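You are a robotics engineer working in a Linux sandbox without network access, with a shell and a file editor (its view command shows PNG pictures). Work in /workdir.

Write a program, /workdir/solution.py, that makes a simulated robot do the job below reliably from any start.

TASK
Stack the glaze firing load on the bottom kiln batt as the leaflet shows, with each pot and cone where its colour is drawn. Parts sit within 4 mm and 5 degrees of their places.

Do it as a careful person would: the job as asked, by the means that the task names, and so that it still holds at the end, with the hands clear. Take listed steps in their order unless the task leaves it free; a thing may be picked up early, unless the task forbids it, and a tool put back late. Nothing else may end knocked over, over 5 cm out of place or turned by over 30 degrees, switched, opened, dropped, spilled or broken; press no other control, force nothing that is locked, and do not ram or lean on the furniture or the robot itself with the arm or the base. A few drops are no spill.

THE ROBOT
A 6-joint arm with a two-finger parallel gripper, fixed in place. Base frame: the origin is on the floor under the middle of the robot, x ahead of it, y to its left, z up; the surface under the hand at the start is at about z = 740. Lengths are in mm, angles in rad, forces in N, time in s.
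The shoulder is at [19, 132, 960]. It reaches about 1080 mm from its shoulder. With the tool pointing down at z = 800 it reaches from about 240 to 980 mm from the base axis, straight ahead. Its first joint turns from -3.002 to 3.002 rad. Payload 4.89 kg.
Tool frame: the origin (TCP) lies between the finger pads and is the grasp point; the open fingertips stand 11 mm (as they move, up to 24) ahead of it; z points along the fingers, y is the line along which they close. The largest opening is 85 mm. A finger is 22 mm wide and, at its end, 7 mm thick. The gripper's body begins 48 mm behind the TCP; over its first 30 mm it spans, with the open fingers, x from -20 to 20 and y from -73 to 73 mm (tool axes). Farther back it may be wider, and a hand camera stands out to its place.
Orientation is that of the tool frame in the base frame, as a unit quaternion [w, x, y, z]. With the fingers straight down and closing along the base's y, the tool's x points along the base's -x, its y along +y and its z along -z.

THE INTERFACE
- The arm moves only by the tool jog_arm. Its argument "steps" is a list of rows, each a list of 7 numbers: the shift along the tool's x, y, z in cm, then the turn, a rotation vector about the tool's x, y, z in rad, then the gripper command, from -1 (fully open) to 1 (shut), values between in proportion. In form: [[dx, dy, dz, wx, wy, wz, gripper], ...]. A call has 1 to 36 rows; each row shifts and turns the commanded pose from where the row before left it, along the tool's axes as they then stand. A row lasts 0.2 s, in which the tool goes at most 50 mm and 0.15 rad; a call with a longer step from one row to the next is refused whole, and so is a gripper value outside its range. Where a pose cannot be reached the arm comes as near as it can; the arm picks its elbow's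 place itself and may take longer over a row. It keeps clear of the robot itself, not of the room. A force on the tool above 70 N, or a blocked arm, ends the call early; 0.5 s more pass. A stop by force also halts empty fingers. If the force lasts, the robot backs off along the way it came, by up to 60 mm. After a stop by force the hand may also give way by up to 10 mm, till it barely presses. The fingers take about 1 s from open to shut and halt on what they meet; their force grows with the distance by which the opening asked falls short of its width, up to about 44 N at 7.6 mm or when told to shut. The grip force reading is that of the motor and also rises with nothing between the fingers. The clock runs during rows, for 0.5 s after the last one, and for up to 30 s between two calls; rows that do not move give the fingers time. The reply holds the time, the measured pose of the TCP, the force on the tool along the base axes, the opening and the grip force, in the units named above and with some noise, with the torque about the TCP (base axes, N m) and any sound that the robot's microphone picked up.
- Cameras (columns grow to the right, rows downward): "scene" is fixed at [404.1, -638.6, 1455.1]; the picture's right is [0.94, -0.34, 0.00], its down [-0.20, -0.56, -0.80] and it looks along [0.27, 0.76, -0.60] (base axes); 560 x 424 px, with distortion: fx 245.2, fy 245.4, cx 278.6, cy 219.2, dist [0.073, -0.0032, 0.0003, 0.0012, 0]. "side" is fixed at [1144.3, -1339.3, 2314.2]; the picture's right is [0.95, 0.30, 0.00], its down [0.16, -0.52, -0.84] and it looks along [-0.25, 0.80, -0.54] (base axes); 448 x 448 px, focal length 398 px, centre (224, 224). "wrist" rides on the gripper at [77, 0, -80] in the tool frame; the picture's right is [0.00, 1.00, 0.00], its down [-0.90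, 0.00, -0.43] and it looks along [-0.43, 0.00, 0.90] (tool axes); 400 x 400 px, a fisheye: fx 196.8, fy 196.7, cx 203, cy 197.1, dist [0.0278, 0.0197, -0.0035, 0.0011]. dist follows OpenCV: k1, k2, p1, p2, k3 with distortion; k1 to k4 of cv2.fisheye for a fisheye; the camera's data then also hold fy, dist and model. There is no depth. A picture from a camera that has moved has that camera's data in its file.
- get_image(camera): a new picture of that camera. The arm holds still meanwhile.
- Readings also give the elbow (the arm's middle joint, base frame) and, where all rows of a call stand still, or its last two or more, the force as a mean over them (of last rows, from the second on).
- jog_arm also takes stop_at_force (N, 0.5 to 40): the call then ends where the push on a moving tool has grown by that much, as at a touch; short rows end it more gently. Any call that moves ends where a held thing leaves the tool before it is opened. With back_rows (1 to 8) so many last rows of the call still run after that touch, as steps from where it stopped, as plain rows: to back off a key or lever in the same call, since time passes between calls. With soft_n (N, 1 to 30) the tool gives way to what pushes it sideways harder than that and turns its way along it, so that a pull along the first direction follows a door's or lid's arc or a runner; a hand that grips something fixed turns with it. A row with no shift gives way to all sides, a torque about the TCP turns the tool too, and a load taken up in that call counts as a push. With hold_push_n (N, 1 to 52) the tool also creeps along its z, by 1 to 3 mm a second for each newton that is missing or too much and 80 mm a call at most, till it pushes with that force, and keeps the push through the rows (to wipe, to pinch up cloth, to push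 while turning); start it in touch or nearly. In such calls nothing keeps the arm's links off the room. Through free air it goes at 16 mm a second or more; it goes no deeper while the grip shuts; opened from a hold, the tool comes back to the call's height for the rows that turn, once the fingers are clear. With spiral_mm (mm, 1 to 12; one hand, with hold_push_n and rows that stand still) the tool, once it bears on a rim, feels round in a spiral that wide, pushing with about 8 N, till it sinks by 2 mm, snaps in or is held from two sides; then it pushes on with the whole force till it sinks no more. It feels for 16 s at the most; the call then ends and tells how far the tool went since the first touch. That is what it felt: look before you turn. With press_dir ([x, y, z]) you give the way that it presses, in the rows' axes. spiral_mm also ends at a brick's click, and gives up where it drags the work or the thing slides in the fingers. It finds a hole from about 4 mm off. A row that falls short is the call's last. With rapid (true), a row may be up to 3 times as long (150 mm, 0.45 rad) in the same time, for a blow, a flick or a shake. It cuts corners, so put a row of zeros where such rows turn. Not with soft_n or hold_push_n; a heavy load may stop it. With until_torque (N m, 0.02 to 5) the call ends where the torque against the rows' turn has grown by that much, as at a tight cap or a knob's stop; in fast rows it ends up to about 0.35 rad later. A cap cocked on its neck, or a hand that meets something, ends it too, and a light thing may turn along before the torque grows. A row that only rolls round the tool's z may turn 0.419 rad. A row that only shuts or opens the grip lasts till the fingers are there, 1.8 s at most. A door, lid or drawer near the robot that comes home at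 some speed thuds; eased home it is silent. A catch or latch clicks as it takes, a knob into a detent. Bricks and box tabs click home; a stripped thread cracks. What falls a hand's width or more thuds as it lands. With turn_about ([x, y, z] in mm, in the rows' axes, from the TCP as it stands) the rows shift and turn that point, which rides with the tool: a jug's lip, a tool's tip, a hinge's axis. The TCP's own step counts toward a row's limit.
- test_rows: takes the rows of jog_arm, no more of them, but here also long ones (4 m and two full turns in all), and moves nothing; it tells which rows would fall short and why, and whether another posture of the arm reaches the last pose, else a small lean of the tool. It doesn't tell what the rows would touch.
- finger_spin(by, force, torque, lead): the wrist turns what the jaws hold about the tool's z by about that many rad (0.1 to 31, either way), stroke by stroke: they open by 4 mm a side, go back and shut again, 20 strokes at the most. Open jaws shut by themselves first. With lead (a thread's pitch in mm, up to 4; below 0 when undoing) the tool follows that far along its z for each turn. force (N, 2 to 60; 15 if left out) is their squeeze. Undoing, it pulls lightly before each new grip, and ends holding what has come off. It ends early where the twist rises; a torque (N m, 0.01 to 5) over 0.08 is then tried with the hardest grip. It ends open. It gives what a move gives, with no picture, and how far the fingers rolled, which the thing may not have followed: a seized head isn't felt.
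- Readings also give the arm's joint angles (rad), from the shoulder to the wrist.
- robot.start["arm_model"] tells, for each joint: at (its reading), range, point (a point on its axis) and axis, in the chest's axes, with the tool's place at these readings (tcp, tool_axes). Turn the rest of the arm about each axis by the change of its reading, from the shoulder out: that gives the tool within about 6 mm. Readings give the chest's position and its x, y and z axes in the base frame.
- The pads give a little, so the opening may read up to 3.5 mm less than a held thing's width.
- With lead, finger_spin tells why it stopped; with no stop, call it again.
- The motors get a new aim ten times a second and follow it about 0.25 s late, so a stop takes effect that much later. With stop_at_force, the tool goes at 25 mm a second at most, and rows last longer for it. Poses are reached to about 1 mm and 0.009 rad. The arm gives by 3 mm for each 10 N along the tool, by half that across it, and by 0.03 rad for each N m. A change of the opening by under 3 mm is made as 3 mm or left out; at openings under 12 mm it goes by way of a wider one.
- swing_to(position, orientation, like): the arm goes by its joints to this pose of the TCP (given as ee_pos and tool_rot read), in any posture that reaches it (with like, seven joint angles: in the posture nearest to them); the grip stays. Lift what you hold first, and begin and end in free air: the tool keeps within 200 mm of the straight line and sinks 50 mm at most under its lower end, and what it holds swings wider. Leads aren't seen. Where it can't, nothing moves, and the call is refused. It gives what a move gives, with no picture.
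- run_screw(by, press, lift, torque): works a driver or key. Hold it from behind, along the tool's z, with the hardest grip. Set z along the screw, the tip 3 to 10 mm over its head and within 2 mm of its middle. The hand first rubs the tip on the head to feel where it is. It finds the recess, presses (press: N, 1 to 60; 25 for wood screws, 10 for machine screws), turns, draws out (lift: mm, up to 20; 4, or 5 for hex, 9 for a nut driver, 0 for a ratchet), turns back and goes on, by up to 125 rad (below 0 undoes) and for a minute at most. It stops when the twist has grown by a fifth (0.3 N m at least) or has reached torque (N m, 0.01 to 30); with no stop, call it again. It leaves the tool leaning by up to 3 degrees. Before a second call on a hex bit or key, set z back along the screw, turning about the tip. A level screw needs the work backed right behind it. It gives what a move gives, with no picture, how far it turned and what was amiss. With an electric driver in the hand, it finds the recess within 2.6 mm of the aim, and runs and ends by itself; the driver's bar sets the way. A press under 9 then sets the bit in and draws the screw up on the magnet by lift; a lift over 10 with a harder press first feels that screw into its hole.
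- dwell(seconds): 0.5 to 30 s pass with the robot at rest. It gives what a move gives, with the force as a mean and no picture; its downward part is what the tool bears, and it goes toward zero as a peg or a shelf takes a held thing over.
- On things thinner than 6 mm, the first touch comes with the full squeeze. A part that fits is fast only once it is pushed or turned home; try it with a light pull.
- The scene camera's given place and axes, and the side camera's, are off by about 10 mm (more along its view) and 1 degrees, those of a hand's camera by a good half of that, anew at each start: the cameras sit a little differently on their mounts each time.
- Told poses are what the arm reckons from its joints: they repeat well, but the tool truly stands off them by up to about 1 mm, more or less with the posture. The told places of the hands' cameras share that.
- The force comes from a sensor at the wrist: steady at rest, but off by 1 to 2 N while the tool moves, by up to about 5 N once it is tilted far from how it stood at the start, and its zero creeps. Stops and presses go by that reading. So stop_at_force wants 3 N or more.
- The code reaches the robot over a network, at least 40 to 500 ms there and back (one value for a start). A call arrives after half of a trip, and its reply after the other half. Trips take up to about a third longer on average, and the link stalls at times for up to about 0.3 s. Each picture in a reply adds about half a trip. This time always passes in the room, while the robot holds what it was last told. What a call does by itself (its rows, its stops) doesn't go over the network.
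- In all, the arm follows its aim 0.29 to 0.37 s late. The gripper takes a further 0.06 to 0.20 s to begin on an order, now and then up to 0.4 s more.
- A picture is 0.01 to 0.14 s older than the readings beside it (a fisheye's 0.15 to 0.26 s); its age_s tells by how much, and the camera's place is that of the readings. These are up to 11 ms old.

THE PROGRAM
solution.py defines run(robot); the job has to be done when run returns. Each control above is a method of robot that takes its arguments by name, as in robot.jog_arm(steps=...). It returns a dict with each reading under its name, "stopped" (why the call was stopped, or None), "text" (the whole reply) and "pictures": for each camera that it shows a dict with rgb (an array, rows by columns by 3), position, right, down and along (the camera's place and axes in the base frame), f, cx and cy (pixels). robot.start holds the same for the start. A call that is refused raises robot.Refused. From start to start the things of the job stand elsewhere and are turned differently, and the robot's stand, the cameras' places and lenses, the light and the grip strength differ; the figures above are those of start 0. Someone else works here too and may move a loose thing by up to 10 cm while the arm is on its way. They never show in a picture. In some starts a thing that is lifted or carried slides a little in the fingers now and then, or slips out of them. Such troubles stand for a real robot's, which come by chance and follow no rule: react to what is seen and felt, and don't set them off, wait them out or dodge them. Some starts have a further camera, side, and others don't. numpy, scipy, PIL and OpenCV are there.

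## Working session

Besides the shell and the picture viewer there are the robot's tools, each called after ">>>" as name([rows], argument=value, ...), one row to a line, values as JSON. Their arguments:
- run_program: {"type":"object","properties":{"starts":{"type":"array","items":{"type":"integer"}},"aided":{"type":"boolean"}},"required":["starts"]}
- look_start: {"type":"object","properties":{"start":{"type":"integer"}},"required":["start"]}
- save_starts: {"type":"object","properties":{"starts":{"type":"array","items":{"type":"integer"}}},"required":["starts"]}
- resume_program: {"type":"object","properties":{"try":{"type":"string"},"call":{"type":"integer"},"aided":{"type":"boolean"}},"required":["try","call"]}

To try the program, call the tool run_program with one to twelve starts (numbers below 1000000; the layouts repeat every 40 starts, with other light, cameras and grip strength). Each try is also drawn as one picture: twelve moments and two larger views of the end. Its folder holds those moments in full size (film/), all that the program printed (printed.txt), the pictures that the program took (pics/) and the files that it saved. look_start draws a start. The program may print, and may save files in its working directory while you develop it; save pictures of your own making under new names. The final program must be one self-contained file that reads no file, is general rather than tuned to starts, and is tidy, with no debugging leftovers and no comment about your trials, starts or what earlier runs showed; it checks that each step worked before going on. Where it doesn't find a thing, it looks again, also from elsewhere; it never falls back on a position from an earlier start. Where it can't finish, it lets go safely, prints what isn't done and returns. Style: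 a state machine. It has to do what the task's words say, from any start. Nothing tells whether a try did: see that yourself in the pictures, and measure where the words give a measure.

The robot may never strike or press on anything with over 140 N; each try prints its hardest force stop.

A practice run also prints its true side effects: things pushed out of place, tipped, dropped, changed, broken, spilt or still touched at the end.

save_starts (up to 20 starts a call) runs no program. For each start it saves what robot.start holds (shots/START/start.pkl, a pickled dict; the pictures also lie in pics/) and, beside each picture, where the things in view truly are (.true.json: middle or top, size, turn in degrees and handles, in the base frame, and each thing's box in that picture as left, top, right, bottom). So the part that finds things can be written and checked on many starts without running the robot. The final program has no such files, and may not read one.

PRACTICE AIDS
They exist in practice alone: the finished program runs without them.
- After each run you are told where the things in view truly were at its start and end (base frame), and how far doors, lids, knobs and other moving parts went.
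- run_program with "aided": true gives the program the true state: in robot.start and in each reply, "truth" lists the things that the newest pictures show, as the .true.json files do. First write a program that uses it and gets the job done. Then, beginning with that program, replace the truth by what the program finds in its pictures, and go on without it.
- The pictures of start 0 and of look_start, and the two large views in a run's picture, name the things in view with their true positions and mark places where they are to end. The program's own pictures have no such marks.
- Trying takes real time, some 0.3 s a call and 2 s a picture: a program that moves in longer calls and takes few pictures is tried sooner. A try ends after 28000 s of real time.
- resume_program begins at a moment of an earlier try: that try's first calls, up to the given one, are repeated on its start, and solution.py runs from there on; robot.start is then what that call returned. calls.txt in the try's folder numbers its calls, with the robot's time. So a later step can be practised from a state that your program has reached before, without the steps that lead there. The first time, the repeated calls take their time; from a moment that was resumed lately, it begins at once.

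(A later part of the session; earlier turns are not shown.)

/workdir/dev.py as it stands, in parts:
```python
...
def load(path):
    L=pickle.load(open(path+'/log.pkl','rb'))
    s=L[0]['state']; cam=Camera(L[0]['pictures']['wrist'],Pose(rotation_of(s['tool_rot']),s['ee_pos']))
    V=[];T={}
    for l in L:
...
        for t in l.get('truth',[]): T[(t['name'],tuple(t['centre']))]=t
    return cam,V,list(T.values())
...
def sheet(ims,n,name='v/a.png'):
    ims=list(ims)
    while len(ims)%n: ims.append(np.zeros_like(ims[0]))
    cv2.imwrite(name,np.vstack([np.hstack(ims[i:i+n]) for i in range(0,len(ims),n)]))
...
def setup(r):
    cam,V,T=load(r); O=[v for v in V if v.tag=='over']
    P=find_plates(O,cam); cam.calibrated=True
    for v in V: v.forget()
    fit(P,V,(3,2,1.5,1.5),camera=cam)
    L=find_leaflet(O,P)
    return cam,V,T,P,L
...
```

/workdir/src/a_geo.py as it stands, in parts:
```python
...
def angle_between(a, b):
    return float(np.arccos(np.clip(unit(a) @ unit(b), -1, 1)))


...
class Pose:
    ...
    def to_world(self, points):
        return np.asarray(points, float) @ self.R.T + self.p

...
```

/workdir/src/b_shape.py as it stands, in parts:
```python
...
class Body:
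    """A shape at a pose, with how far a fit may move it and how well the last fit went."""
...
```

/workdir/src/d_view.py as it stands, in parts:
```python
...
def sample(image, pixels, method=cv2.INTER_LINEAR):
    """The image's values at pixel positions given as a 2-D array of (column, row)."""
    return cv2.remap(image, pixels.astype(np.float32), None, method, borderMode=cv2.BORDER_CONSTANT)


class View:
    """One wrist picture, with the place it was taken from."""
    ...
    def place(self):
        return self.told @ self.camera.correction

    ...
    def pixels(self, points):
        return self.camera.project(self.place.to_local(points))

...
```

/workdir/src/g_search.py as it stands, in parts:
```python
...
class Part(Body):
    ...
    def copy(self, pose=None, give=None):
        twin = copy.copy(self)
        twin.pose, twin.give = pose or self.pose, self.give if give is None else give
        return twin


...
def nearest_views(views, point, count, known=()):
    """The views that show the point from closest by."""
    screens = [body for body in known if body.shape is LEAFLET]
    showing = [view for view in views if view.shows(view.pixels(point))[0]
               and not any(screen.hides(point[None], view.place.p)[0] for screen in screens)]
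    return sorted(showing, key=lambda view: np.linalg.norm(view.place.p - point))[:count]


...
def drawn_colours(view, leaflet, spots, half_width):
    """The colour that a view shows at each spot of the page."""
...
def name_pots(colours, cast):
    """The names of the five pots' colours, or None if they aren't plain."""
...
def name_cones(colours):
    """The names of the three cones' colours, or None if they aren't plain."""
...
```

```bash
cd /workdir; cat src/h_plan.py src/i_arm.py; cat dev.py ed.py t_search.py t_feas.py
```

```text
from g_search import *
# ---------------------------------------------------------------- keeping clear


@lru_cache(maxsize=None)
def hand_shape(opening):
    return Shape(hand_pieces(opening), spacing=5.0)


def arm_balls(q):
    """Centres and radii of balls that fill the arm, the gripper's body and the camera."""
    elbow, end, side, wrist, tool = arm_points(q)
    z, link = tool.R[:, 2], unit(wrist - end - WRIST_SIDE * side)
    rods = [((ARM_FOOT + elbow) / 2 + UPPER_ARM_SIDE * side, elbow + UPPER_ARM_SIDE * side, 54, 10),
            (elbow + 15 * side, elbow + 150 * side, 59, 7),
            (elbow + FOREARM_SIDE * side, end + FOREARM_SIDE * side, 42, 18),
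            (end - 10 * side, end + WRIST_SIDE * side, 46, 7),
            (end + WRIST_SIDE * side - 20 * link, wrist + 20 * link, 46, 7),
            (wrist - 20 * z, tool.p - 110 * z, 44, 8),
            (tool.to_world((80, 0, -92)), tool.to_world((45, 0, -130)), 29, 3)]
    return (np.vstack([np.linspace(a, b, count) for a, b, _, count in rods]),
            np.concatenate([np.full(count, radius) for _, _, radius, count in rods]))


class Room:
    """The things to keep clear of."""

    def __init__(self, bodies):
        skins = [body.pose.to_world(body.shape.skin) for body in bodies]
        self.leaflets = [body for body in bodies if body.shape is LEAFLET]
        self.slabs = [body for body in bodies if body.shape.radius > 70 and body.shape is not LEAFLET]
        self.small = np.vstack([np.zeros((0, 3))] + [skin for skin, body in zip(skins, bodies) if body.shape.radius <= 70])
        self.tree = cKDTree(np.vstack([np.zeros((1, 3))] + skins))

    def arm_gap(self, q):
        centres, radii = arm_balls(q)
        distances = self.tree.query(centres, distance_upper_bound=100)[0]
        return float((np.minimum(distances, centres[:, 2] - TABLE_Z) - radii).min())

    def gaps(self, body):
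        """A body's distance from small things, from the leaflet and from slabs or the table."""
        near = self.small[np.abs(self.small - body.centre).max(1) < body.shape.radius + 15]
        skin = body.pose.to_world(body.shape.skin)
        low = skin[skin[:, 2] < max([TABLE_Z] + [slab.top for slab in self.slabs]) + 25]
        return (body.gap(near).min(initial=40.0),
                min([40.0] + [leaflet.gap(skin).min() for leaflet in self.leaflets]),
                min([skin[:, 2].min() - TABLE_Z] + [slab.gap(low).min(initial=40.0) for slab in self.slabs]))

    def tightness(self, tool, opening, reach=0.0):
        """A cost for having the hand there: infinite if that is out of reach or touches something."""
        q = joints_for(tool)
        if q is None:
            return np.inf
        arm = self.arm_gap(q)
        if arm < 3:
            return np.inf
        small, leaflet, slab = self.gaps(Body(hand_shape(round(opening)), tool.shifted(reach * tool.R[:, 2])))
        if small < 2 or leaflet < 5 or slab < 1:
            return np.inf
        return (2.0 * np.exp(-(small - 2) / 4) + 2.0 * np.exp(-(min(arm, leaflet) - 3) / 7) + 0.3 * np.exp(-slab)
                + 2.0 * np.exp(-(q[2] - JOINT_LOW[2]) / 0.15) + 0.5 * np.exp(-(JOINT_HIGH[5] - abs(q[5])) / 0.1))

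    def column(self, tool, grip, opening):
        """The cost of coming straight down to a pose with open fingers, which reach farther as they shut."""
        cost, reach = 0.0, fingertip(grip.width) - fingertip(opening)
        for rise in (0, 18, 45, 80):
            cost = max(cost, self.tightness(tool.shifted(rise * UP), opening, reach))
            if cost == np.inf:
                break
        return cost


# ---------------------------------------------------------------- choosing a grip

EVERY_WAY = np.radians(np.arange(0, 360, 15))
LEANS = np.radians([0, 8, 16, 24, 32, 40, 50, 60, 75, 90, 105, 120, 135, 150, 180])
SKEWS = np.radians([0, 15, -15, 28, -28, 38, -38, 48, -48])
TIPS, RELEASE = "tips", 12.0

# For each kind: headings of the hand, the width, and ways to set the pads, as
# (place along the hand's heading, height on the part, depth from the fingertips or TIPS, cost).
GRIPS = {
    SETTERS: (EVERY_WAY, 51.0, [(0, 2.0, TIPS, 0.0), (0, 4.5, TIPS, 0.8)]),
    POTS: (EVERY_WAY, 46.0, [(0, 39, 12, 0.0), (0, 39, 6, 0.5)]),
    PROPS: (EVERY_WAY, 26.0, [(0, 48, 14, 0.0), (0, 48, 5, 0.3), (0, 57, 8, 0.6), (0, 34, 5, 0.8)]),
    SHELVES: (np.radians([90, 270]), 32.2, [(0, -5.0, TIPS, 0.0)]),
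    HOLDERS: (np.radians([0, 180]), 28.0, [(0, 2.0, TIPS, 0.0), (0, 6.0, TIPS, 1.0)]
              + [(place, 2.0, TIPS, abs(place) / 20) for place in (-44, -32, -18, 18, 32, 44)]),
    CONES: (np.radians([0, 60, 120, 180, 240, 300]), 13.5, [(0, 15.0, TIPS, 0.0), (0, 19.0, TIPS, 1.0)]),
}


class Grip:
    """A way to hold a part: hold is the part's pose in the tool frame.

    With a skew, the fingers come down at that angle to the part and turn it as they shut.
    """

    def __init__(self, kind, yaw, lean, way, skew):
        _, self.width, ways = GRIPS[kind]
        place, height, depth, self.cost = ways[way]
        self.skew = skew
        self.opening = min(85.0, (self.width + 22 * abs(np.sin(skew))) / np.cos(skew) + RELEASE + 2)
        self.cost += 1.2 * min(abs(lean), 1.0) ** 1.5 + (1.0 + 3 * abs(skew) if skew else 0.0)
        self.sort = (way, lean) if kind.period == ROUND else (way, lean, yaw)
        R, tip = tool_rotation(yaw, lean), fingertip(self.width)
        spot = place * heading(yaw) + height * UP
        if kind is CONES:
            spot += 2.25 * np.cos(3 * yaw) * heading(yaw - np.pi / 2)
        if depth is TIPS:
            pad = R @ (-7 * np.clip(lean / 0.45, -1, 1), 0, tip - 4)
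            pad[2] = min((R @ (x, 0, tip))[2] for x in (-11, 11))
        else:
            pad = R @ (0, 0, tip - depth)
        self.hold = Pose(R, spot - pad).inv()
        self.approach = Pose(rot_z(skew) @ R, spot - rot_z(skew) @ pad)


@lru_cache(maxsize=None)
def grips_for(kind):
    yaws, _, ways = GRIPS[kind]
    leans = [sign * lean for lean in LEANS for sign in ((1, -1) if 0 < lean < np.pi else (1,))
             if lean < (0.3 if kind is SHELVES else 0.9 if ways[0][2] is TIPS else 4.0)]
    skews = SKEWS if kind is HOLDERS else [0.0]
    return [Grip(kind, yaw, lean, way, skew) for yaw in yaws for lean in leans for way in range(len(ways))
            for skew in skews]


def equivalents(kind, pose):
    """The poses in which a part of this kind would look the same."""
    turns = EVERY_WAY if kind.period == ROUND else np.arange(0, 2 * np.pi - 0.1, kind.period)
    return [pose @ flat_pose(0, 0, 0, turn) for turn in turns]


def levelled(part):
    """The part's pose; a round one is spun till its y axis lies level."""
    if part.kind.period != ROUND or part.pose.tilt < 0.05:
        return part.pose
    up = part.pose.R[2]
    return part.pose @ flat_pose(0, 0, 0, np.arctan2(up[1], up[0]))


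def handy(tool):
    """Whether the fingers point downward and close about level."""
    return tool.R[2, 2] < -0.4 and abs(tool.R[2, 1]) < 0.42


def best_setting(kind, goal, grip, room, hold=None, roll=None):
    """The cheapest tool pose that puts a part in this grip at the goal, as (cost, tool)."""
    best = (np.inf, None)
    tools = [pose @ (hold or grip.hold).inv() for pose in equivalents(kind, goal)]
    joints = [joints_for(tool) if handy(tool) else None for tool in tools]
    options = [(0.15 * abs(q[5] - (roll or 0.0)), tool) for q, tool in zip(joints, tools) if q is not None]
    for cost, tool in sorted(options, key=lambda option: option[0]):
        if cost + 0.1 < best[0]:
            best = min(best, (cost + room.column(tool, grip, grip.width + RELEASE), tool), key=lambda option: option[0])
    return best


def plan_move(part, goal, others, shunned=()):
    """The cheapest grip that both takes the part and sets it at the goal, as (cost, grip, tool at the part)."""
    here = Room(others if part.kind is SHELVES else [*others, part])
    there, pose = Room(others), levelled(part)
    options, settings, best = [], {}, (np.inf, None, None)
    for grip in grips_for(part.kind):
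        tool = pose @ grip.approach
        if handy(tool) and joints_for(tool) is not None:
            options.append((grip.cost + 3 * abs(tool.R[2, 1]) + 1.5 * sum(grip is old for old in shunned), grip, tool))
    for cost, grip, tool in sorted(options, key=lambda option: option[0]):
        if cost + min(settings.values(), default=0.0) * 0.8 + 0.15 > best[0]:
            break
        if cost + settings.get(grip.sort, 0.0) < best[0]:
            cost += here.column(tool, grip, grip.opening)
            if grip.skew and cost < best[0] and min(there.gaps(Body(part.shape, (tool @ grip.hold).shifted(3 * UP)))) < 1:
                continue
            if cost < best[0]:
                if grip.sort not in settings:
                    settings[grip.sort] = best_setting(part.kind, goal, grip, there)[0]
                best = min(best, (cost + settings[grip.sort], grip, tool), key=lambda option: option[0])
    return best


# ---------------------------------------------------------------- routes and places to look from


def straight(a, b):
    distance, angle = apart(a, b)
    count = int(max(distance / 20, angle / 0.08)) + 1
    return [between(a, b, (index + 1) / count) for index in range(count)]


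def swing(a, b):
    """The poses on the way from a to b when all joints turn evenly."""
    first, last = joints_for(a, 0.12), joints_for(b, 0.12)
    count = int(max(apart(a, b)[0] / 18, np.abs(last - first).max() / 0.08)) + 1
    return [arm_points(q)[4] for q in np.linspace(first, last, count + 1)[1:-1]] + [b]


def raised(tool, height):
    """The pose lifted to a height, and drawn in if that is needed to reach it."""
    inward = unit((ARM_FOOT - tool.p) * [1, 1, 0])
    for back in range(0, 260, 20):
        pose = tool.shifted(max(0.0, height - tool.p[2]) * UP + back * inward)
        if joints_for(pose, 0.12) is not None:
            return pose
    return None


def find_route(start, goal, room, opening, load=None):
    """A clear way, as low as may be: straight up, round by the joints and straight down. None if there is none."""

    def gaps(tool):
        q = joints_for(tool, 0.12)
        if q is None:
            return np.full(4, -np.inf)
        around = room.gaps(Body(hand_shape(round(opening)), tool))
        if load:
            around = np.minimum(around, room.gaps(Body(load[0], tool @ load[1])))
        return np.array([room.arm_gap(q), *around])

    needed = np.minimum([8, 15, 15, 15], np.minimum(gaps(start), gaps(goal)) - 1.5)
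    for lift in (0, 30, 60, 100, 160, 240, 330):
        height = min(start.p[2], goal.p[2]) + lift
        up, over = raised(start, height), raised(goal, height)
        if up is not None and over is not None:
            path = straight(start, up) + swing(up, over) + straight(over, goal)
            if all(np.all(gaps(pose) >= needed) for pose in path):
                return path
    return None


def find_vantage(arm, point, distance, bodies, seen_from=(), facing=None):
    """A pose that shows a point, from another side than the given eyes did. None if there is none."""
    room, mount, out = Room(bodies), arm.camera.mount, np.arctan2(*(point - ARM_FOOT)[1::-1])
    screens = [body for body in bodies if body.gap(point) > 8]
    options = []
    for yaw in EVERY_WAY:
        for lean, towards in ((0, 0), (0.3, out), (0.55, out), (0.35, yaw)):
            R = tool_rotation(yaw, lean, towards)
            for back, farther in ((0, 0), (0, 70), (70, 0), (140, 0), (0, 160)):
                eye = point - R @ mount.R[:, 2] * (distance + farther) - back * heading(out)
                tool = Pose(R, eye - R @ mount.p)
                q = joints_for(tool) if min(eye[2], tool.p[2]) > 865 else None
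                if q is not None:
                    cost = 0.6 * lean + (back + farther) / 90 + np.abs(q - arm.joints) @ [0.5, 0.3, 0.3, 0.2, 0.3, 0.2]
                    cost += sum(2.5 * np.exp(-(angle_between(eye - point, old - point) / 0.5) ** 2) for old in seen_from)
                    cost += 0 if facing is None else 4 * angle_between(eye - point, facing) ** 2
                    options.append((cost, tool, eye))
    best = (np.inf, None)
    for cost, tool, eye in sorted(options, key=lambda option: option[0]):
        if cost > best[0]:
            break
        if not Body(hand_shape(85), tool).hides(point[None], eye, 12)[0]:
            cost += 2 * room.tightness(tool, 85) + 3 * any(body.hides(point[None], eye)[0] for body in screens)
            best = min(best, (cost, tool), key=lambda option: option[0])
    return best[1]
from h_plan import *
# ---------------------------------------------------------------- driving the robot


class Trouble(Exception):
    """A move or a check did not work out."""


class Arm:
    """The robot's controls, in terms of tool poses and openings."""

    def __init__(self, robot):
        self.robot, self.command = robot, -1.0
        self.read(robot.start)
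        self.camera = Camera(robot.start["pictures"]["wrist"], self.tool)

    def read(self, reply):
        self.tool = Pose(rotation_of(reply["tool_rot"]), reply["ee_pos"])
        self.joints = np.delete(reply["joint angles"], 2)
        self.width, self.force = float(reply["width"]), np.array(reply["ft_force"], float)
        self.stopped = reply.get("stopped")

    def jog(self, poses, still=0, **options):
        """Go through the poses, one a row. Returns why the arm stopped early, or None."""
        poses = [*poses, *[poses[-1]] * still]
        for first in range(0, len(poses), 36):
            chunk = [self.tool, *poses[first:first + 36]]
            rows = [[*(a.to_local(b.p) / 10).tolist(), *rotvec(a.R.T @ b.R).tolist(), self.command]
                    for a, b in zip(chunk, chunk[1:])]
            try:
                self.read(self.robot.jog_arm(steps=rows, **options))
            except self.robot.Refused as refusal:
                raise Trouble(f"a move was refused ({refusal})") from refusal
            if self.stopped:
                break
        return self.stopped

    def follow(self, path, pace=1.0, still=3):
        """Run along a path, speeding up and slowing down gently."""
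        path = [self.tool, *path]
        rows = np.cumsum([0] + [max(np.divide(apart(a, b), (43 * pace, 0.135 * pace))) + 1e-6
                                for a, b in zip(path, path[1:])])
        count = int(rows[-1]) + 3
        speeds = np.minimum(np.minimum(np.arange(count) + 1, count - np.arange(count)), 3)
        places = np.interp(np.cumsum(speeds) / speeds.sum() * rows[-1], rows, np.arange(len(path)))
        poses = [between(path[int(place)], path[min(int(place) + 1, len(path) - 1)], place % 1) for place in places]
        if self.jog(poses, still):
            raise Trouble(self.stopped)
        if apart(self.tool, path[-1])[0] > 6:
            raise Trouble("the arm fell short of a pose")

    def line(self, goal, pace=1.0, still=3):
        self.follow(straight(self.tool, goal), pace, still)

    def settle(self, goal):
        """Bring the tool to a nearby pose as closely as it will go."""
        for _ in range(3):
            distance, angle = apart(self.tool, goal)
            if distance < 0.3 and angle < 0.004:
                break
            self.line(goal, 0.5, 1)

    def feel_down(self, depth, force, slow=6.0):
        """Lower the tool, the last stretch slowly, till it meets something. Returns whether it did."""
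        steps = np.concatenate([np.arange(0, max(depth - slow, 0), 4.5)[1:], np.arange(max(depth - slow, 0), depth, 1.2)[1:],
                                [depth]])
        return bool(self.jog([self.tool.shifted(-step * UP) for step in steps], stop_at_force=force))

    def set_opening(self, opening, wait=True):
        self.command = float(np.clip(1 - 2 * opening / 85, -1, 1))
        if wait:
            self.jog([self.tool], 2)

    def look(self):
        picture = self.robot.get_image(camera="wrist")["pictures"]["wrist"]
        self.camera.note(picture, self.tool)
        return View(picture, self.camera, self.width)
import sys,pickle,glob,os,time; sys.path.insert(0,'/workdir/src')
import importlib
for f in sorted(glob.glob('/workdir/src/[a-h]_*.py')):
    globals().update(vars(importlib.import_module(os.path.basename(f)[:-3])))
np.set_printoptions(suppress=True,linewidth=200)
def load(path):
    L=pickle.load(open(path+'/log.pkl','rb'))
    s=L[0]['state']; cam=Camera(L[0]['pictures']['wrist'],Pose(rotation_of(s['tool_rot']),s['ee_pos']))
    V=[];T={}
    for l in L:
        v=View(l['pictures']['wrist'],cam,l['state']['width']); v.tag=l.get('tag'); v.truth=l.get('truth',[]); V.append(v)
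        for t in l.get('truth',[]): T[(t['name'],tuple(t['centre']))]=t
    return cam,V,list(T.values())
def named(T,n): return [t for t in T if n in t['name']]
def tpose(t): return flat_pose(*t['centre'][:2],t['foot_top_z'][0],np.radians(t['yaw']))
def overlay(v,bodies,zoom=3,centre=None,half=None,others=()):
    im=cv2.resize(v.rgb.astype(np.uint8)[:,:,::-1],None,fx=zoom,fy=zoom,interpolation=cv2.INTER_CUBIC).copy()
    m=cv2.resize(v.clear,None,fx=zoom,fy=zoom); cs,_=cv2.findContours((m>.5).astype(np.uint8),cv2.RETR_LIST,cv2.CHAIN_APPROX_NONE); cv2.drawContours(im,cs,-1,(255,255,0),1)
    for b in bodies:
        _,px,_,k=visible_contour(b,v,[o for o in [*bodies,*others] if o is not b])
        for p,kk in zip((px+.5)*zoom-.5,k): cv2.circle(im,tuple((p*16).round().astype(int)),12,[(0,0,255),(255,0,255),(0,200,0)][kk],-1,cv2.LINE_AA,4)
    if centre is not None:
        c=((v.pixels(np.asarray(centre,float))+.5)*zoom).astype(int); h=int(half*zoom)
        im=cv2.copyMakeBorder(im,2000,2000,2000,2000,cv2.BORDER_CONSTANT)[c[1]-h+2000:c[1]+h+2000,c[0]-h+2000:c[0]+h+2000]
    return im
def sheet(ims,n,name='v/a.png'):
    ims=list(ims)
    while len(ims)%n: ims.append(np.zeros_like(ims[0]))
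    cv2.imwrite(name,np.vstack([np.hstack(ims[i:i+n]) for i in range(0,len(ims),n)]))
RUNS=sorted(glob.glob('/workdir/runs/007_*'))+sorted(glob.glob('/workdir/runs/006_*'))
def calibrated(r):
    cam,V,T=load(r)
    b=Body(BATT,tpose(named(T,'batt')[0]),LEVEL); s=Body(SHELF,tpose(named(T,'shelf')[0]),LEVEL*[1,1,100,1,1,1])
    fit([b,s],V,(10,8,6,4,3,2,1.5,1.5),camera=cam); cam.calibrated=True
    for v in V: v.forget()
    return cam,V,T,b,s

def setup(r):
    cam,V,T=load(r); O=[v for v in V if v.tag=='over']
    P=find_plates(O,cam); cam.calibrated=True
    for v in V: v.forget()
    fit(P,V,(3,2,1.5,1.5),camera=cam)
    L=find_leaflet(O,P)
    return cam,V,T,P,L
def F(x,n=1): return np.round(np.asarray(x,float),n).tolist()
def sub(f,a,b):
    f='/workdir/src/'+f if '/' not in f else f
    s=open(f).read(); assert s.count(a)>=1,(f,a); open(f,'w').write(s.replace(a,b))
def between(f,a,b,new):
    f='/workdir/src/'+f if '/' not in f else f
    s=open(f).read(); i=s.index(a); j=s.index(b,i+1) if b else len(s); open(f,'w').write(s[:i]+new+s[j:])
from dev import *
SET=[(POTS,c,1) for c in 'blue yellow teal pink green'.split()]+[(HOLDERS,'terracotta',1),(SETTERS,'white',3),(PROPS,'white',3)]+[(CONES,c,1) for c in('red','white','grey')]
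for r in [RUNS[int(a)] for a in sys.argv[1:]]:
    cam,V,T,P,L=setup(r); S=[v for v in V if v.tag in('survey','over')]; t0=time.time()
    fr=flat_pose(*L.pose.p[:2],0,L.pose.yaw)@flat_pose(0,-180,0)
    vol=Volume(S,fr,(1200,720),4,np.arange(745.5,812,9)); known=P+[L]; o=[]
    for kind,col,n in SET:
        K=search(vol,kind,col,known,[740,749],n); known+=K[:n]
        tt=[t for t in T if kind.name in t['name'].split()[-1] and (kind not in(POTS,CONES) or col in t['name'])]
        def d(c):
            if not tt: return '?' if c.pose.tilt<.1 else f'?t{np.degrees(c.pose.tilt):.0f}'
            t=min(tt,key=lambda t:np.linalg.norm(c.centre-t['centre'])); e=np.linalg.norm(c.centre-t['centre']); dt=np.degrees(c.pose.tilt)-t['tilt']
            return 'X' if e>20 else '' if e<(4.6 if kind is CONES else 3) and abs(dt)<4 else f'!{e:.0f}mm{dt:.0f}deg'
        o.append(kind.name[0]+col[0]+':'+','.join(f"{c.score*100:.0f}{d(c)}" for c in K[:n])+(f"({K[n].score*100:.0f})" if len(K)>n else ''))
    print(r[-8:],round(time.time()-t0),*o,flush=True)
from dev import *
from lay import truth
def layout(s):
    T=truth(s); batt=Part(BATTS,'white',tpose(named(T,'batt')[0])); sh=Part(SHELVES,'white',tpose(named(T,'shelf')[0]))
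    lp={0:(561,62,88),32:(584,71,88.6),2:(591,123,87),4:(563,-23,89.5),5:(561,99,91.3),9:(556,129,80.3),15:(612,58,87.6),18:(366,476,146.8),13:(856,29,-87)}.get(s)
    if lp is None: lp=(sh.pose.p[0]-150,sh.pose.p[1]-330,88)
    L=Body(LEAFLET,Pose(rot_z(np.radians(lp[2]))@rot([LEAFLET_SLOPE,0,0]),[lp[0],lp[1],743.5]))
    P={}
    for t in T:
        for k in(SETTERS,POTS,PROPS,HOLDERS,CONES):
            if t['name'].split()[-1]==k.name:
                R=rot_z(np.radians(t['yaw']))
                if t['tilt']>50: R=R@rot([0,np.radians(t['tilt']),0])
                c=np.array(t['centre'],float); p=c-R@k.shape.middle
                if t['tilt']<3: p[2]=t['foot_top_z'][0]
                P.setdefault(k,[]).append(Part(k,t['name'].split()[0],Pose(R,p))); P[k][-1].t=t['tilt']
    c=P.get(CONES,[])
    if len(c)==2: c.append(Part(CONES,'grey',Pose(c[0].pose.R,(c[0].pose.p+c[1].pose.p)/2))); c[-1].t=0
    return batt,sh,L,P
if __name__=='__main__':
  for s in map(int,sys.argv[1:]):
    t0=time.time(); batt,sh,L,P=layout(s); sh.t=0
    B=batt.pose; S=B@flat_pose(0,0,12+PROP_HEIGHT); H=S@flat_pose(*HOLDER_SPOT,8)
    pots={p.colour:p for p in P[POTS]}; cones={p.colour:p for p in P[CONES]}
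    jobs=[(p,B@flat_pose(*x,12)) for p,x in zip(P[SETTERS],SETTER_SPOTS)]+[(pots.get(c),B@flat_pose(*x,17)) for c,x in zip(['blue','yellow','teal'],SETTER_SPOTS)]+[(p,B@flat_pose(*x,12)) for p,x in zip(P[PROPS],STUD_SPOTS)]+[(sh,S)]+[(pots.get(c),S@flat_pose(*x,8)) for c,x in zip(['pink','green'],SHELF_POT_SPOTS)]+[(P[HOLDERS][0],H)]+[(cones.get(c),H@flat_pose(*x,4)) for c,x in zip(['red','white','grey'],CONE_SPOTS)]
    allb=[batt,sh,L]+sum(P.values(),[]); o=[]
    for p,g in jobs:
        if p is None: continue
        cost,grip,tool=plan_move(p,g,[b for b in allb if b is not p])
        r=np.linalg.norm((p.centre-ARM_FOOT)[:2]); az=np.arctan2(p.centre[1],p.centre[0]-60)
        if cost>3: o.append(f"{p.kind.name}:{cost:.1f}(r{r:.0f},t{p.t}"+(f",yaw{np.degrees(wrap(p.pose.yaw-az,np.pi)):.0f}" if p.kind is HOLDERS else '')+(f",w{grip.sort[0]},l{np.degrees(grip.sort[1]):.0f})" if grip else ')'))
        p.pose=g
    print(s,round(time.time()-t0),'batt r',round(np.linalg.norm((B.p-ARM_FOOT)[:2])),*o,flush=True)
```

```bash
cd /workdir; ls runs; ls start0/pics; cat solution.py | head -80; cat start0/pics/000_scene.true.json 2>/dev/null | head -50; ls shots/0 shots/0/pics
```

```text
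002_start1
004_start0
005_start0
006_start44
006_start45
006_start53
006_start58
007_start0
007_start112
007_start82
007_start84
007_start85
007_start89
007_start95
007_start98
000_scene.json
000_scene.png
000_side.json
000_side.png
000_wrist.json
000_wrist.png
import cv2
import numpy as np
from scipy import ndimage
from scipy.spatial.transform import Rotation

# ---------------------------------------------------------------- geometry

UP = np.array([0.0, 0.0, 1.0])
TABLE_Z = 740.0


def unit(v):
    v = np.asarray(v, float)
    return v / (np.linalg.norm(v, axis=-1, keepdims=True) + 1e-12)


def rot(vector):
    return Rotation.from_rotvec(np.asarray(vector, float)).as_matrix()


def rotvec(R):
    return Rotation.from_matrix(R).as_rotvec()


def rot_z(angle):
    c, s = np.cos(angle), np.sin(angle)
    return np.array([[c, -s, 0.0], [s, c, 0.0], [0.0, 0.0, 1.0]])


def heading(angle):
    return np.array([np.cos(angle), np.sin(angle), 0.0])


def angle_between(a, b):
    return float(np.arccos(np.clip(unit(a) @ unit(b), -1, 1)))


def wrap(angle, period=2 * np.pi):
    return (angle + period / 2) % period - period / 2


class Pose:
    """A rigid frame: rotation R and origin p."""

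    def __init__(self, R=None, p=(0, 0, 0)):
        self.R = np.eye(3) if R is None else np.asarray(R, float)
        self.p = np.asarray(p, float)

    def __matmul__(self, other):
        return Pose(self.R @ other.R, self.R @ other.p + self.p)

    def inv(self):
        return Pose(self.R.T, -self.R.T @ self.p)

    def to_world(self, points):
        return np.asarray(points, float) @ self.R.T + self.p

    def to_local(self, points):
        return (np.asarray(points, float) - self.p) @ self.R

    def shifted(self, shift):
        return Pose(self.R, self.p + shift)

    def nudged(self, twist):
        """Shifted by twist[:3] and turned by twist[3:], both in its own axes."""
        return Pose(self.R @ rot(twist[3:]), self.p + self.R @ twist[:3])

    @property
    def yaw(self):
        return float(np.arctan2(self.R[1, 0], self.R[0, 0]))

    @property
    def tilt(self):
        return angle_between(self.R[:, 2], UP)


def flat_pose(x, y, z, yaw=0.0):
    return Pose(rot_z(yaw), (x, y, z))


shots/0:
pics
start.pkl

shots/0/pics:
000_scene.json
000_scene.png
000_scene.true.json
000_side.json
000_side.png
000_side.true.json
000_wrist.json
000_wrist.png
000_wrist.true.json
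```

View /workdir/start0/pics/000_scene.png

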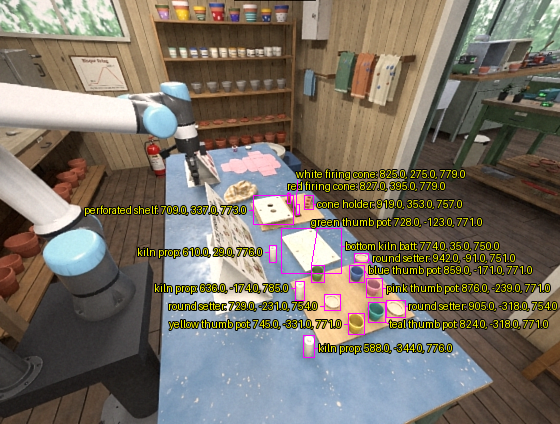

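```bash
cd /workdir; export OMP_NUM_THREADS=1 OPENBLAS_NUM_THREADS=1; (timeout 500 python t_search.py 0 1 2 > /tmp/a.txt 2>&1 &) ; timeout 500 python t_feas.py 0 21 18 26 4 22; sleep 5; cat /tmp/a.txt; cat lay.py | head -30; cat collect_tail.py; ls runs/007_start0 runs/005_start0; ls runs/005_start0/pics | head -40
```

```text
0 24 batt r 715
21 21 batt r 758 prop:inf(r425,t0) holder:8.8(r1015,t0,yaw74,w2,l32)
18 21 batt r 781 holder:7.7(r1021,t0,yaw-52,w2,l24)
26 24 batt r 814 holder:7.7(r995,t0,yaw81,w6,l-40)
4 22 batt r 742 pot:inf(r686,t61)
22 24 batt r 797 prop:inf(r681,t90)
7_start0 17 pb:58 py:60 pt:58 pp:55 pg:59 ht:70 sw:55,55,45 pw:54,33,30 cr:53 cw:52 cg:51?
start112 16 pb:58 py:64 pt:51 pp:52 pg:53 ht:62 sw:59,56,46 pw:49,46,38 cr:54 cw:47 cg:45
_start82 15 pb:55 py:54 pt:49 pp:51 pg:51 ht:70 sw:60,49,49 pw:46,44,38 cr:52 cw:47 cg:54?
import json,pickle,glob,sys,os
import numpy as np
def truth(s):
    th={}
    for f in sorted(glob.glob(f'shots/{s}/pics/*.true.json')):
        for t in json.load(open(f))['things']:
            th[(t['name'],tuple(t['centre']))]=t
    return list(th.values())
if __name__=='__main__':
  for s in map(int,sys.argv[1:]):
    st=pickle.load(open(f'shots/{s}/start.pkl','rb'))
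    print('START',s,st['ee_pos'],'scene',st['pictures']['scene']['position'],st['pictures']['scene']['rgb'].shape, st['pictures']['wrist']['rgb'].shape, st['pictures']['wrist']['f'],st['pictures']['wrist'].get('model'), st['chest position'])
    for t in sorted(truth(s),key=lambda t:t['name']):
        print('   ',t['name'],[int(c) for c in t['centre']],[int(c) for c in t['size']],int(t['yaw']),t['tilt'],[int(c) for c in t['foot_top_z']])
import pickle
CAM = np.array([77., 0, -80]); LOOK = np.array([-0.4328, 0, 0.9015])
class Arm:
    def __init__(s, robot):
        s.r = robot; s.g = -1.; s.log = []; s.take(robot.start)
    def take(s, r):
        s.last = r; q=r['tool_rot']; s.T = Pose(Rotation.from_quat([q[1],q[2],q[3],q[0]]).as_matrix(), r['ee_pos'])
    def follow(s, path, **kw):
        rows=[]; c=s.T
        for T in path:
            rows.append([*map(float,c.to_local(T.p)/10),*map(float,rotvec(c.R.T@T.R)),s.g]); c=T
        rows+=[[0,0,0,0,0,0,s.g]]*4
        for i in range(0,len(rows),36):
            s.take(s.r.jog_arm(steps=rows[i:i+36],**kw))
            if s.last['stopped']: print('STOP',s.last['stopped'])
        e=np.linalg.norm(s.T.p-path[-1].p)
        if e>2.5: print('short',e,path[-1].p)
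    def line(s,T,step=40,**kw):
        rv=rotvec(s.T.R.T@T.R); n=max(1,int(np.ceil(max(np.linalg.norm(T.p-s.T.p)/step,np.linalg.norm(rv)/.13))))
        s.follow([Pose(s.T.R@rot(rv*k/n),s.T.p+(T.p-s.T.p)*k/n) for k in range(1,n+1)],**kw)
    def joint(s,T):
        q1=joints_for(T)
        if q1 is None: print('unreachable',T.p); return False
        j=s.last['joint angles']; q0=np.array(j[:2]+j[3:])
        for n in range(1,100):
            P=[s.T]+[arm_points(q0+(q1-q0)*k/n)[4] for k in range(1,n+1)]
            if all(np.linalg.norm(a.p-b.p)<45 and np.linalg.norm(rotvec(a.R.T@b.R))<.14 for a,b in zip(P,P[1:])): break
        s.follow(P[1:]); return True
    def grip(s, g, n=3):
        s.g = g
        s.take(s.r.jog_arm(steps=[[0,0,0,0,0,0,g]]*n)); print('grip', g, s.last['width'], s.last['finger_force'], s.last['ee_pos'], s.last['ft_force'])
    def shot(s, tag):
        r = s.r.get_image(camera='wrist'); r['tag']=tag
        r['state'] = {k: v for k, v in s.last.items() if k != 'pictures'}
        s.log.append(r); return r
    def save(s): pickle.dump(s.log, open('log.pkl', 'wb'))
runs/005_start0:
calls.txt
film
film.png
log.pkl
pics
printed.txt
solution.py

runs/007_start0:
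calls.txt
film
film.png
log.pkl
pics
printed.txt
solution.py
000_scene.json
000_scene.png
000_side.json
000_side.png
000_wrist.json
000_wrist.png
007_wrist.json
007_wrist.png
010_wrist.json
010_wrist.png
012_wrist.json
012_wrist.png
014_wrist.json
014_wrist.png
016_wrist.json
016_wrist.png
019_wrist.json
019_wrist.png
021_wrist.json
021_wrist.png
023_wrist.json
023_wrist.png
025_wrist.json
025_wrist.png
028_wrist.json
028_wrist.png
034_wrist.json
034_wrist.png
039_wrist.json
039_wrist.png
044_wrist.json
044_wrist.png
049_wrist.json
049_wrist.png
054_wrist.json
054_wrist.png
058_wrist.json
058_wrist.png
```

```bash
cd /workdir; ls v | head -50; cat runs/005_start0/calls.txt | head -20; python - <<'E'
import pickle
s=pickle.load(open('shots/0/start.pkl','rb'))
print(s.keys()); print(s['text'][:1500] if 'text' in s else '')
L=pickle.load(open('runs/007_start0/log.pkl','rb'))
print([l.get('tag') for l in L]); print(L[3].keys()); print(L[3]['state']); print({k:v for k,v in L[3]['pictures']['wrist'].items() if k!='rgb'}); print(L[3]['text'])
E
```

```text
a.png
b.png
scenes0.png
scenes1.png
1 1.4 s jog_arm
2 3.8 s jog_arm
3 7.0 s jog_arm
4 9.4 s jog_arm
5 11.4 s jog_arm
6 11.5 s get_image
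7 12.8 s jog_arm
8 12.9 s get_image
9 14.3 s jog_arm
10 14.4 s get_image
11 15.8 s jog_arm
12 15.9 s get_image
13 17.2 s jog_arm
14 17.3 s get_image
15 18.7 s jog_arm
16 18.8 s get_image
17 20.3 s jog_arm
18 20.4 s get_image
19 21.6 s jog_arm
20 21.7 s get_image
dict_keys(['stopped', 'text', 'clock', 'ee_pos', 'tool_rot', 'ft_force', 'torque', 'width', 'finger_force', 'joint angles', 'elbow', 'chest position', 'chest axes', 'pictures', 'arm_model'])
clock: 0.0
ee_pos: [387.7, 241.1, 1047.7]
tool_rot: [0.0, 0.0, 1.0, 0.0]
ft_force: [0.0, 0.0, 0.0]
torque: [0.0, 0.0, 0.0]
width: 85.1
finger_force: 0.2
joint angles: [0.298, -0.236, 0.0, 2.021, 1.785, 1.571, 0.298]
elbow: [-36.9, -21.8, 1373.1]
chest position: [-0.1, 0.1, 960.0]
chest axes: [[1.0, -0.0002, 0.0], [0.0002, 1.0, 0.0], [0.0, 0.0, 1.0]]
['over', 'over', 'over', 'over', 'over', 'over', 'survey', 'survey', 'survey', 'survey', 'survey', 'survey', 'survey', 'survey', 'survey', 'survey', 'calib', 'calib', 'calib', 'calib', 'calib', 'calib', 'close', 'close', 'close', 'close', 'close', 'close', 'close', 'close', 'close']
dict_keys(['stopped', 'text', 'taken', 'truth', 'pictures', 'tag', 'state'])
{'stopped': None, 'text': "clock: 20.5\nee_pos: [550.9, 411.8, 1129.3]\ntool_rot: [-0.002, 0.421, 0.907, 0.002]\nft_force: [-0.4, 0.2, 0.5]\nmean force: [-0.2, 0.14, 0.46]\ntorque: [-0.03, -0.05, 0.02]\nwidth: 85.1\nfinger_force: 0.2\njoint angles: [0.485, 0.321, 0.0, 1.229, 1.55, 1.566, 1.354]\nelbow: [176.0, 68.9, 1362.9]\njoints allow a turn about the tool's z of: [1.571, -4.363]\nchest position: [-0.1, 0.1, 960.0]\nchest axes: [[1.0, 0.0, 0.0], [0.0, 1.0, 0.0], [0.0, 0.0, 1.0]]", 'clock': 20.5, 'ee_pos': [550.9, 411.8, 1129.3], 'tool_rot': [-0.002, 0.421, 0.907, 0.002], 'ft_force': [-0.4, 0.2, 0.5], 'mean force': [-0.2, 0.14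, 0.46], 'torque': [-0.03, -0.05, 0.02], 'width': 85.1, 'finger_force': 0.2, 'joint angles': [0.485, 0.321, 0.0, 1.229, 1.55, 1.566, 1.354], 'elbow': [176.0, 68.9, 1362.9], "joints allow a turn about the tool's z of": [1.571, -4.363], 'chest position': [-0.1, 0.1, 960.0], 'chest axes': [[1.0, 0.0, 0.0], [0.0, 1.0, 0.0], [0.0, 0.0, 1.0]], 'truth': [{'name': 'bottom kiln batt', 'centre': [774.0, 35.0, 750.0], 'size': [220.0, 160.0, 21.0], 'yaw': 95.0, 'tilt': 0, 'foot_top_z': [740.0, 761.0]}, {'name': 'kiln prop', 'centre': [588.0, -344.0, 776.0], 'size': [26.0, 26.0, 73.0], 'yaw': 131.0, 'tilt': 0, 'foot_top_z': [740.0, 813.0]}, {'name': 'round setter', 'centre': [905.0, -318.0, 754.0], 'size': [51.0, 51.0, 11.0], 'yaw': 90.0, 'tilt': 0, 'foot_top_z': [749.0, 760.0]}, {'name': 'kiln prop', 'centre': [636.0, -174.0, 785.0], 'size': [26.0, 26.0, 73.0], 'yaw': 84.0, 'tilt': 0, 'foot_top_z': [749.0, 822.0]}, {'name': 'round setter', 'centre': [729.0, -231.0, 754.0], 'size': [51.0, 51.0, 11.0], 'yaw': 17.0, 'tilt': 0, 'foot_top_z': [749.0, 760.0]}, {'name': 'kiln prop', 'centre': [610.0, 29.0, 776.0], 'size': [26.0, 26.0, 73.0], 'yaw': -146.0, 'tilt': 0, 'foot_top_z': [740.0, 813.0]}, {'name': 'round setter', 'centre': [942.0, -91.0, 751.0], 'size': [51.0, 51.0, 11.0], 'yaw': 81.0, 'tilt': 14, 'foot_top_z': [739.0, 764.0]}, {'name': 'blue thumb pot', 'centre': [859.0, -171.0, 771.0], 'size': [46.0, 45.0, 44.0], 'yaw': -7.0, 'tilt': 0, 'foot_top_z': [749.0, 793.0]}, {'name': 'yellow thumb pot', 'centre': [745.0, -331.0, 771.0], 'size': [46.0, 45.0, 44.0], 'yaw': -10.0, 'tilt': 0, 'foot_top_z': [749.0, 793.0]}, {'name': 'teal thumb pot', 'centre': [824.0, -318.0, 771.0], 'size': [46.0, 45.0, 44.0], 'yaw': 90.0, 'tilt': 0, 'foot_top_z': [749.0, 793.0]}, {'name': 'pink thumb pot',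 'centre': [876.0, -239.0, 771.0], 'size': [46.0, 45.0, 44.0], 'yaw': -81.0, 'tilt': 0, 'foot_top_z': [749.0, 793.0]}, {'name': 'green thumb pot', 'centre': [728.0, -123.0, 771.0], 'size': [46.0, 45.0, 44.0], 'yaw': -92.0, 'tilt': 0, 'foot_top_z': [749.0, 793.0]}, {'name': 'perforated shelf', 'centre': [709.0, 337.0, 773.0], 'size': [210.0, 150.0, 8.0], 'yaw': 89.0, 'tilt': 0, 'foot_top_z': [769.0, 777.0]}, {'name': 'cone holder', 'centre': [919.0, 353.0, 757.0], 'size': [104.0, 28.0, 16.0], 'yaw': 55.0, 'tilt': 0, 'foot_top_z': [749.0, 765.0]}, {'name': 'red firing cone', 'centre': [827.0, 395.0, 779.0], 'size': [16.0, 13.0, 60.0], 'yaw': 89.0, 'tilt': 0, 'foot_top_z': [749.0, 809.0]}, {'name': 'white firing cone', 'centre': [825.0, 275.0, 779.0], 'size': [16.0, 13.0, 60.0], 'yaw': 89.0, 'tilt': 0, 'foot_top_z': [749.0, 809.0]}]}
{'position': array([ 501.8,  469.8, 1209.3]), 'right': array([0.7631, 0.6463, 0.0037]), 'down': array([ 0.5834, -0.6912,  0.4264]), 'along': array([ 0.2781, -0.3233, -0.9046]), 'f': 196.8, 'cx': 203.0, 'cy': 197.1, 'fy': 196.7, 'dist': array([ 0.0278,  0.0197, -0.0035,  0.0011]), 'model': 'fisheye', 'age_s': 0.182}
taken
```

```bash
cd /workdir; export OMP_NUM_THREADS=1 OPENBLAS_NUM_THREADS=1; cat > t.py <<'E'
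from dev import *
cam,V,T,P,L=setup(RUNS[0])
import pickle
log=pickle.load(open('runs/005_start0/log.pkl','rb'))
W=[View(l['pictures']['wrist'],cam,85) for l in log if 'wrist' in l['pictures']]
ims=[]
for spots in (DRAWN_LOWER_POTS,DRAWN_CONES):
    pt=L.pose.to_world((*np.mean(spots,0),0))
    vs=nearest_views(W,pt,2)
    for v in vs:
        l=Body(LEAFLET,L.pose,FREE*[.2,.2,.2,.05,.05,.05],'white'); fit([l],[v])
        print(np.linalg.norm(v.place.p-pt),np.degrees(angle_between(v.place.p-pt,L.pose.R[:,2])),l.support)
        x,y=np.meshgrid(np.arange(-210,210,.5),np.arange(302,0,-.5))
        px=v.pixels(l.pose.to_world(np.dstack([x,y,0*x])))
        im=sample(v.rgb,px,cv2.INTER_CUBIC).clip(0,255).astype(np.uint8)[:,:,::-1].copy()
        for s in DRAWN_LOWER_POTS+DRAWN_UPPER_POTS+DRAWN_CONES: cv2.circle(im,(int((s[0]+210)*2),int((302-s[1])*2)),1,(0,0,0),-1)
        ims.append(im)
        a=drawn_colours(v,l,DRAWN_LOWER_POTS,3);b=drawn_colours(v,l,DRAWN_UPPER_POTS,3);c=drawn_colours(v,l,DRAWN_CONES,.7)
        print(a,b,c)
        if a is not None and b is not None: print(name_pots(np.vstack([a,b]),cam.cast))
        if c is not None: print(name_cones(c))
sheet(ims,2)
E
python t.py
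```

```text
168.2697627518688 25.50383604954528 0.6418549401835002
[[ 59.31836   69.03125   93.2168  ]
 [140.80078  114.83496   51.335938]
 [ 52.09375   88.81445   81.30762 ]] [[145.51855  94.11621  98.60742]
 [ 75.96875  98.75     58.58008]] [[132.        69.865234  61.84375 ]
 [179.1289   171.07812  155.13184 ]
 [ 95.00391   90.6875    84.71094 ]]
['blue', 'yellow', 'teal', 'pink', 'green']
['red', 'white', 'grey']
168.47566218247218 20.210198731929054 0.7056329992921166
[[ 60.98828   73.50586  101.296875]
 [145.26562  118.83203   53.438477]
 [ 51.9375    92.0918    83.95508 ]] None None
199.0247612610992 35.45301558277561 0.624142430328252
None [[125.66992   78.86914   83.25391 ]
 [ 60.179688  76.88281   44.853516]] [[107.46875   54.65625   48.003906]
 [138.17969  132.40234  118.00781 ]
 [ 74.799805  71.64453   67.05469 ]]
['red', 'white', 'grey']
199.0376469138115 39.98669603343632 0.6401798143650437
None [[141.28125  88.56055  93.42578]
 [ 67.78516  87.68555  52.25   ]] [[128.59766  66.5625   58.59375]
 [173.48047 166.29199 151.73828]
 [ 87.50195  84.47461  79.41113]]
['red', 'white', 'grey']
```

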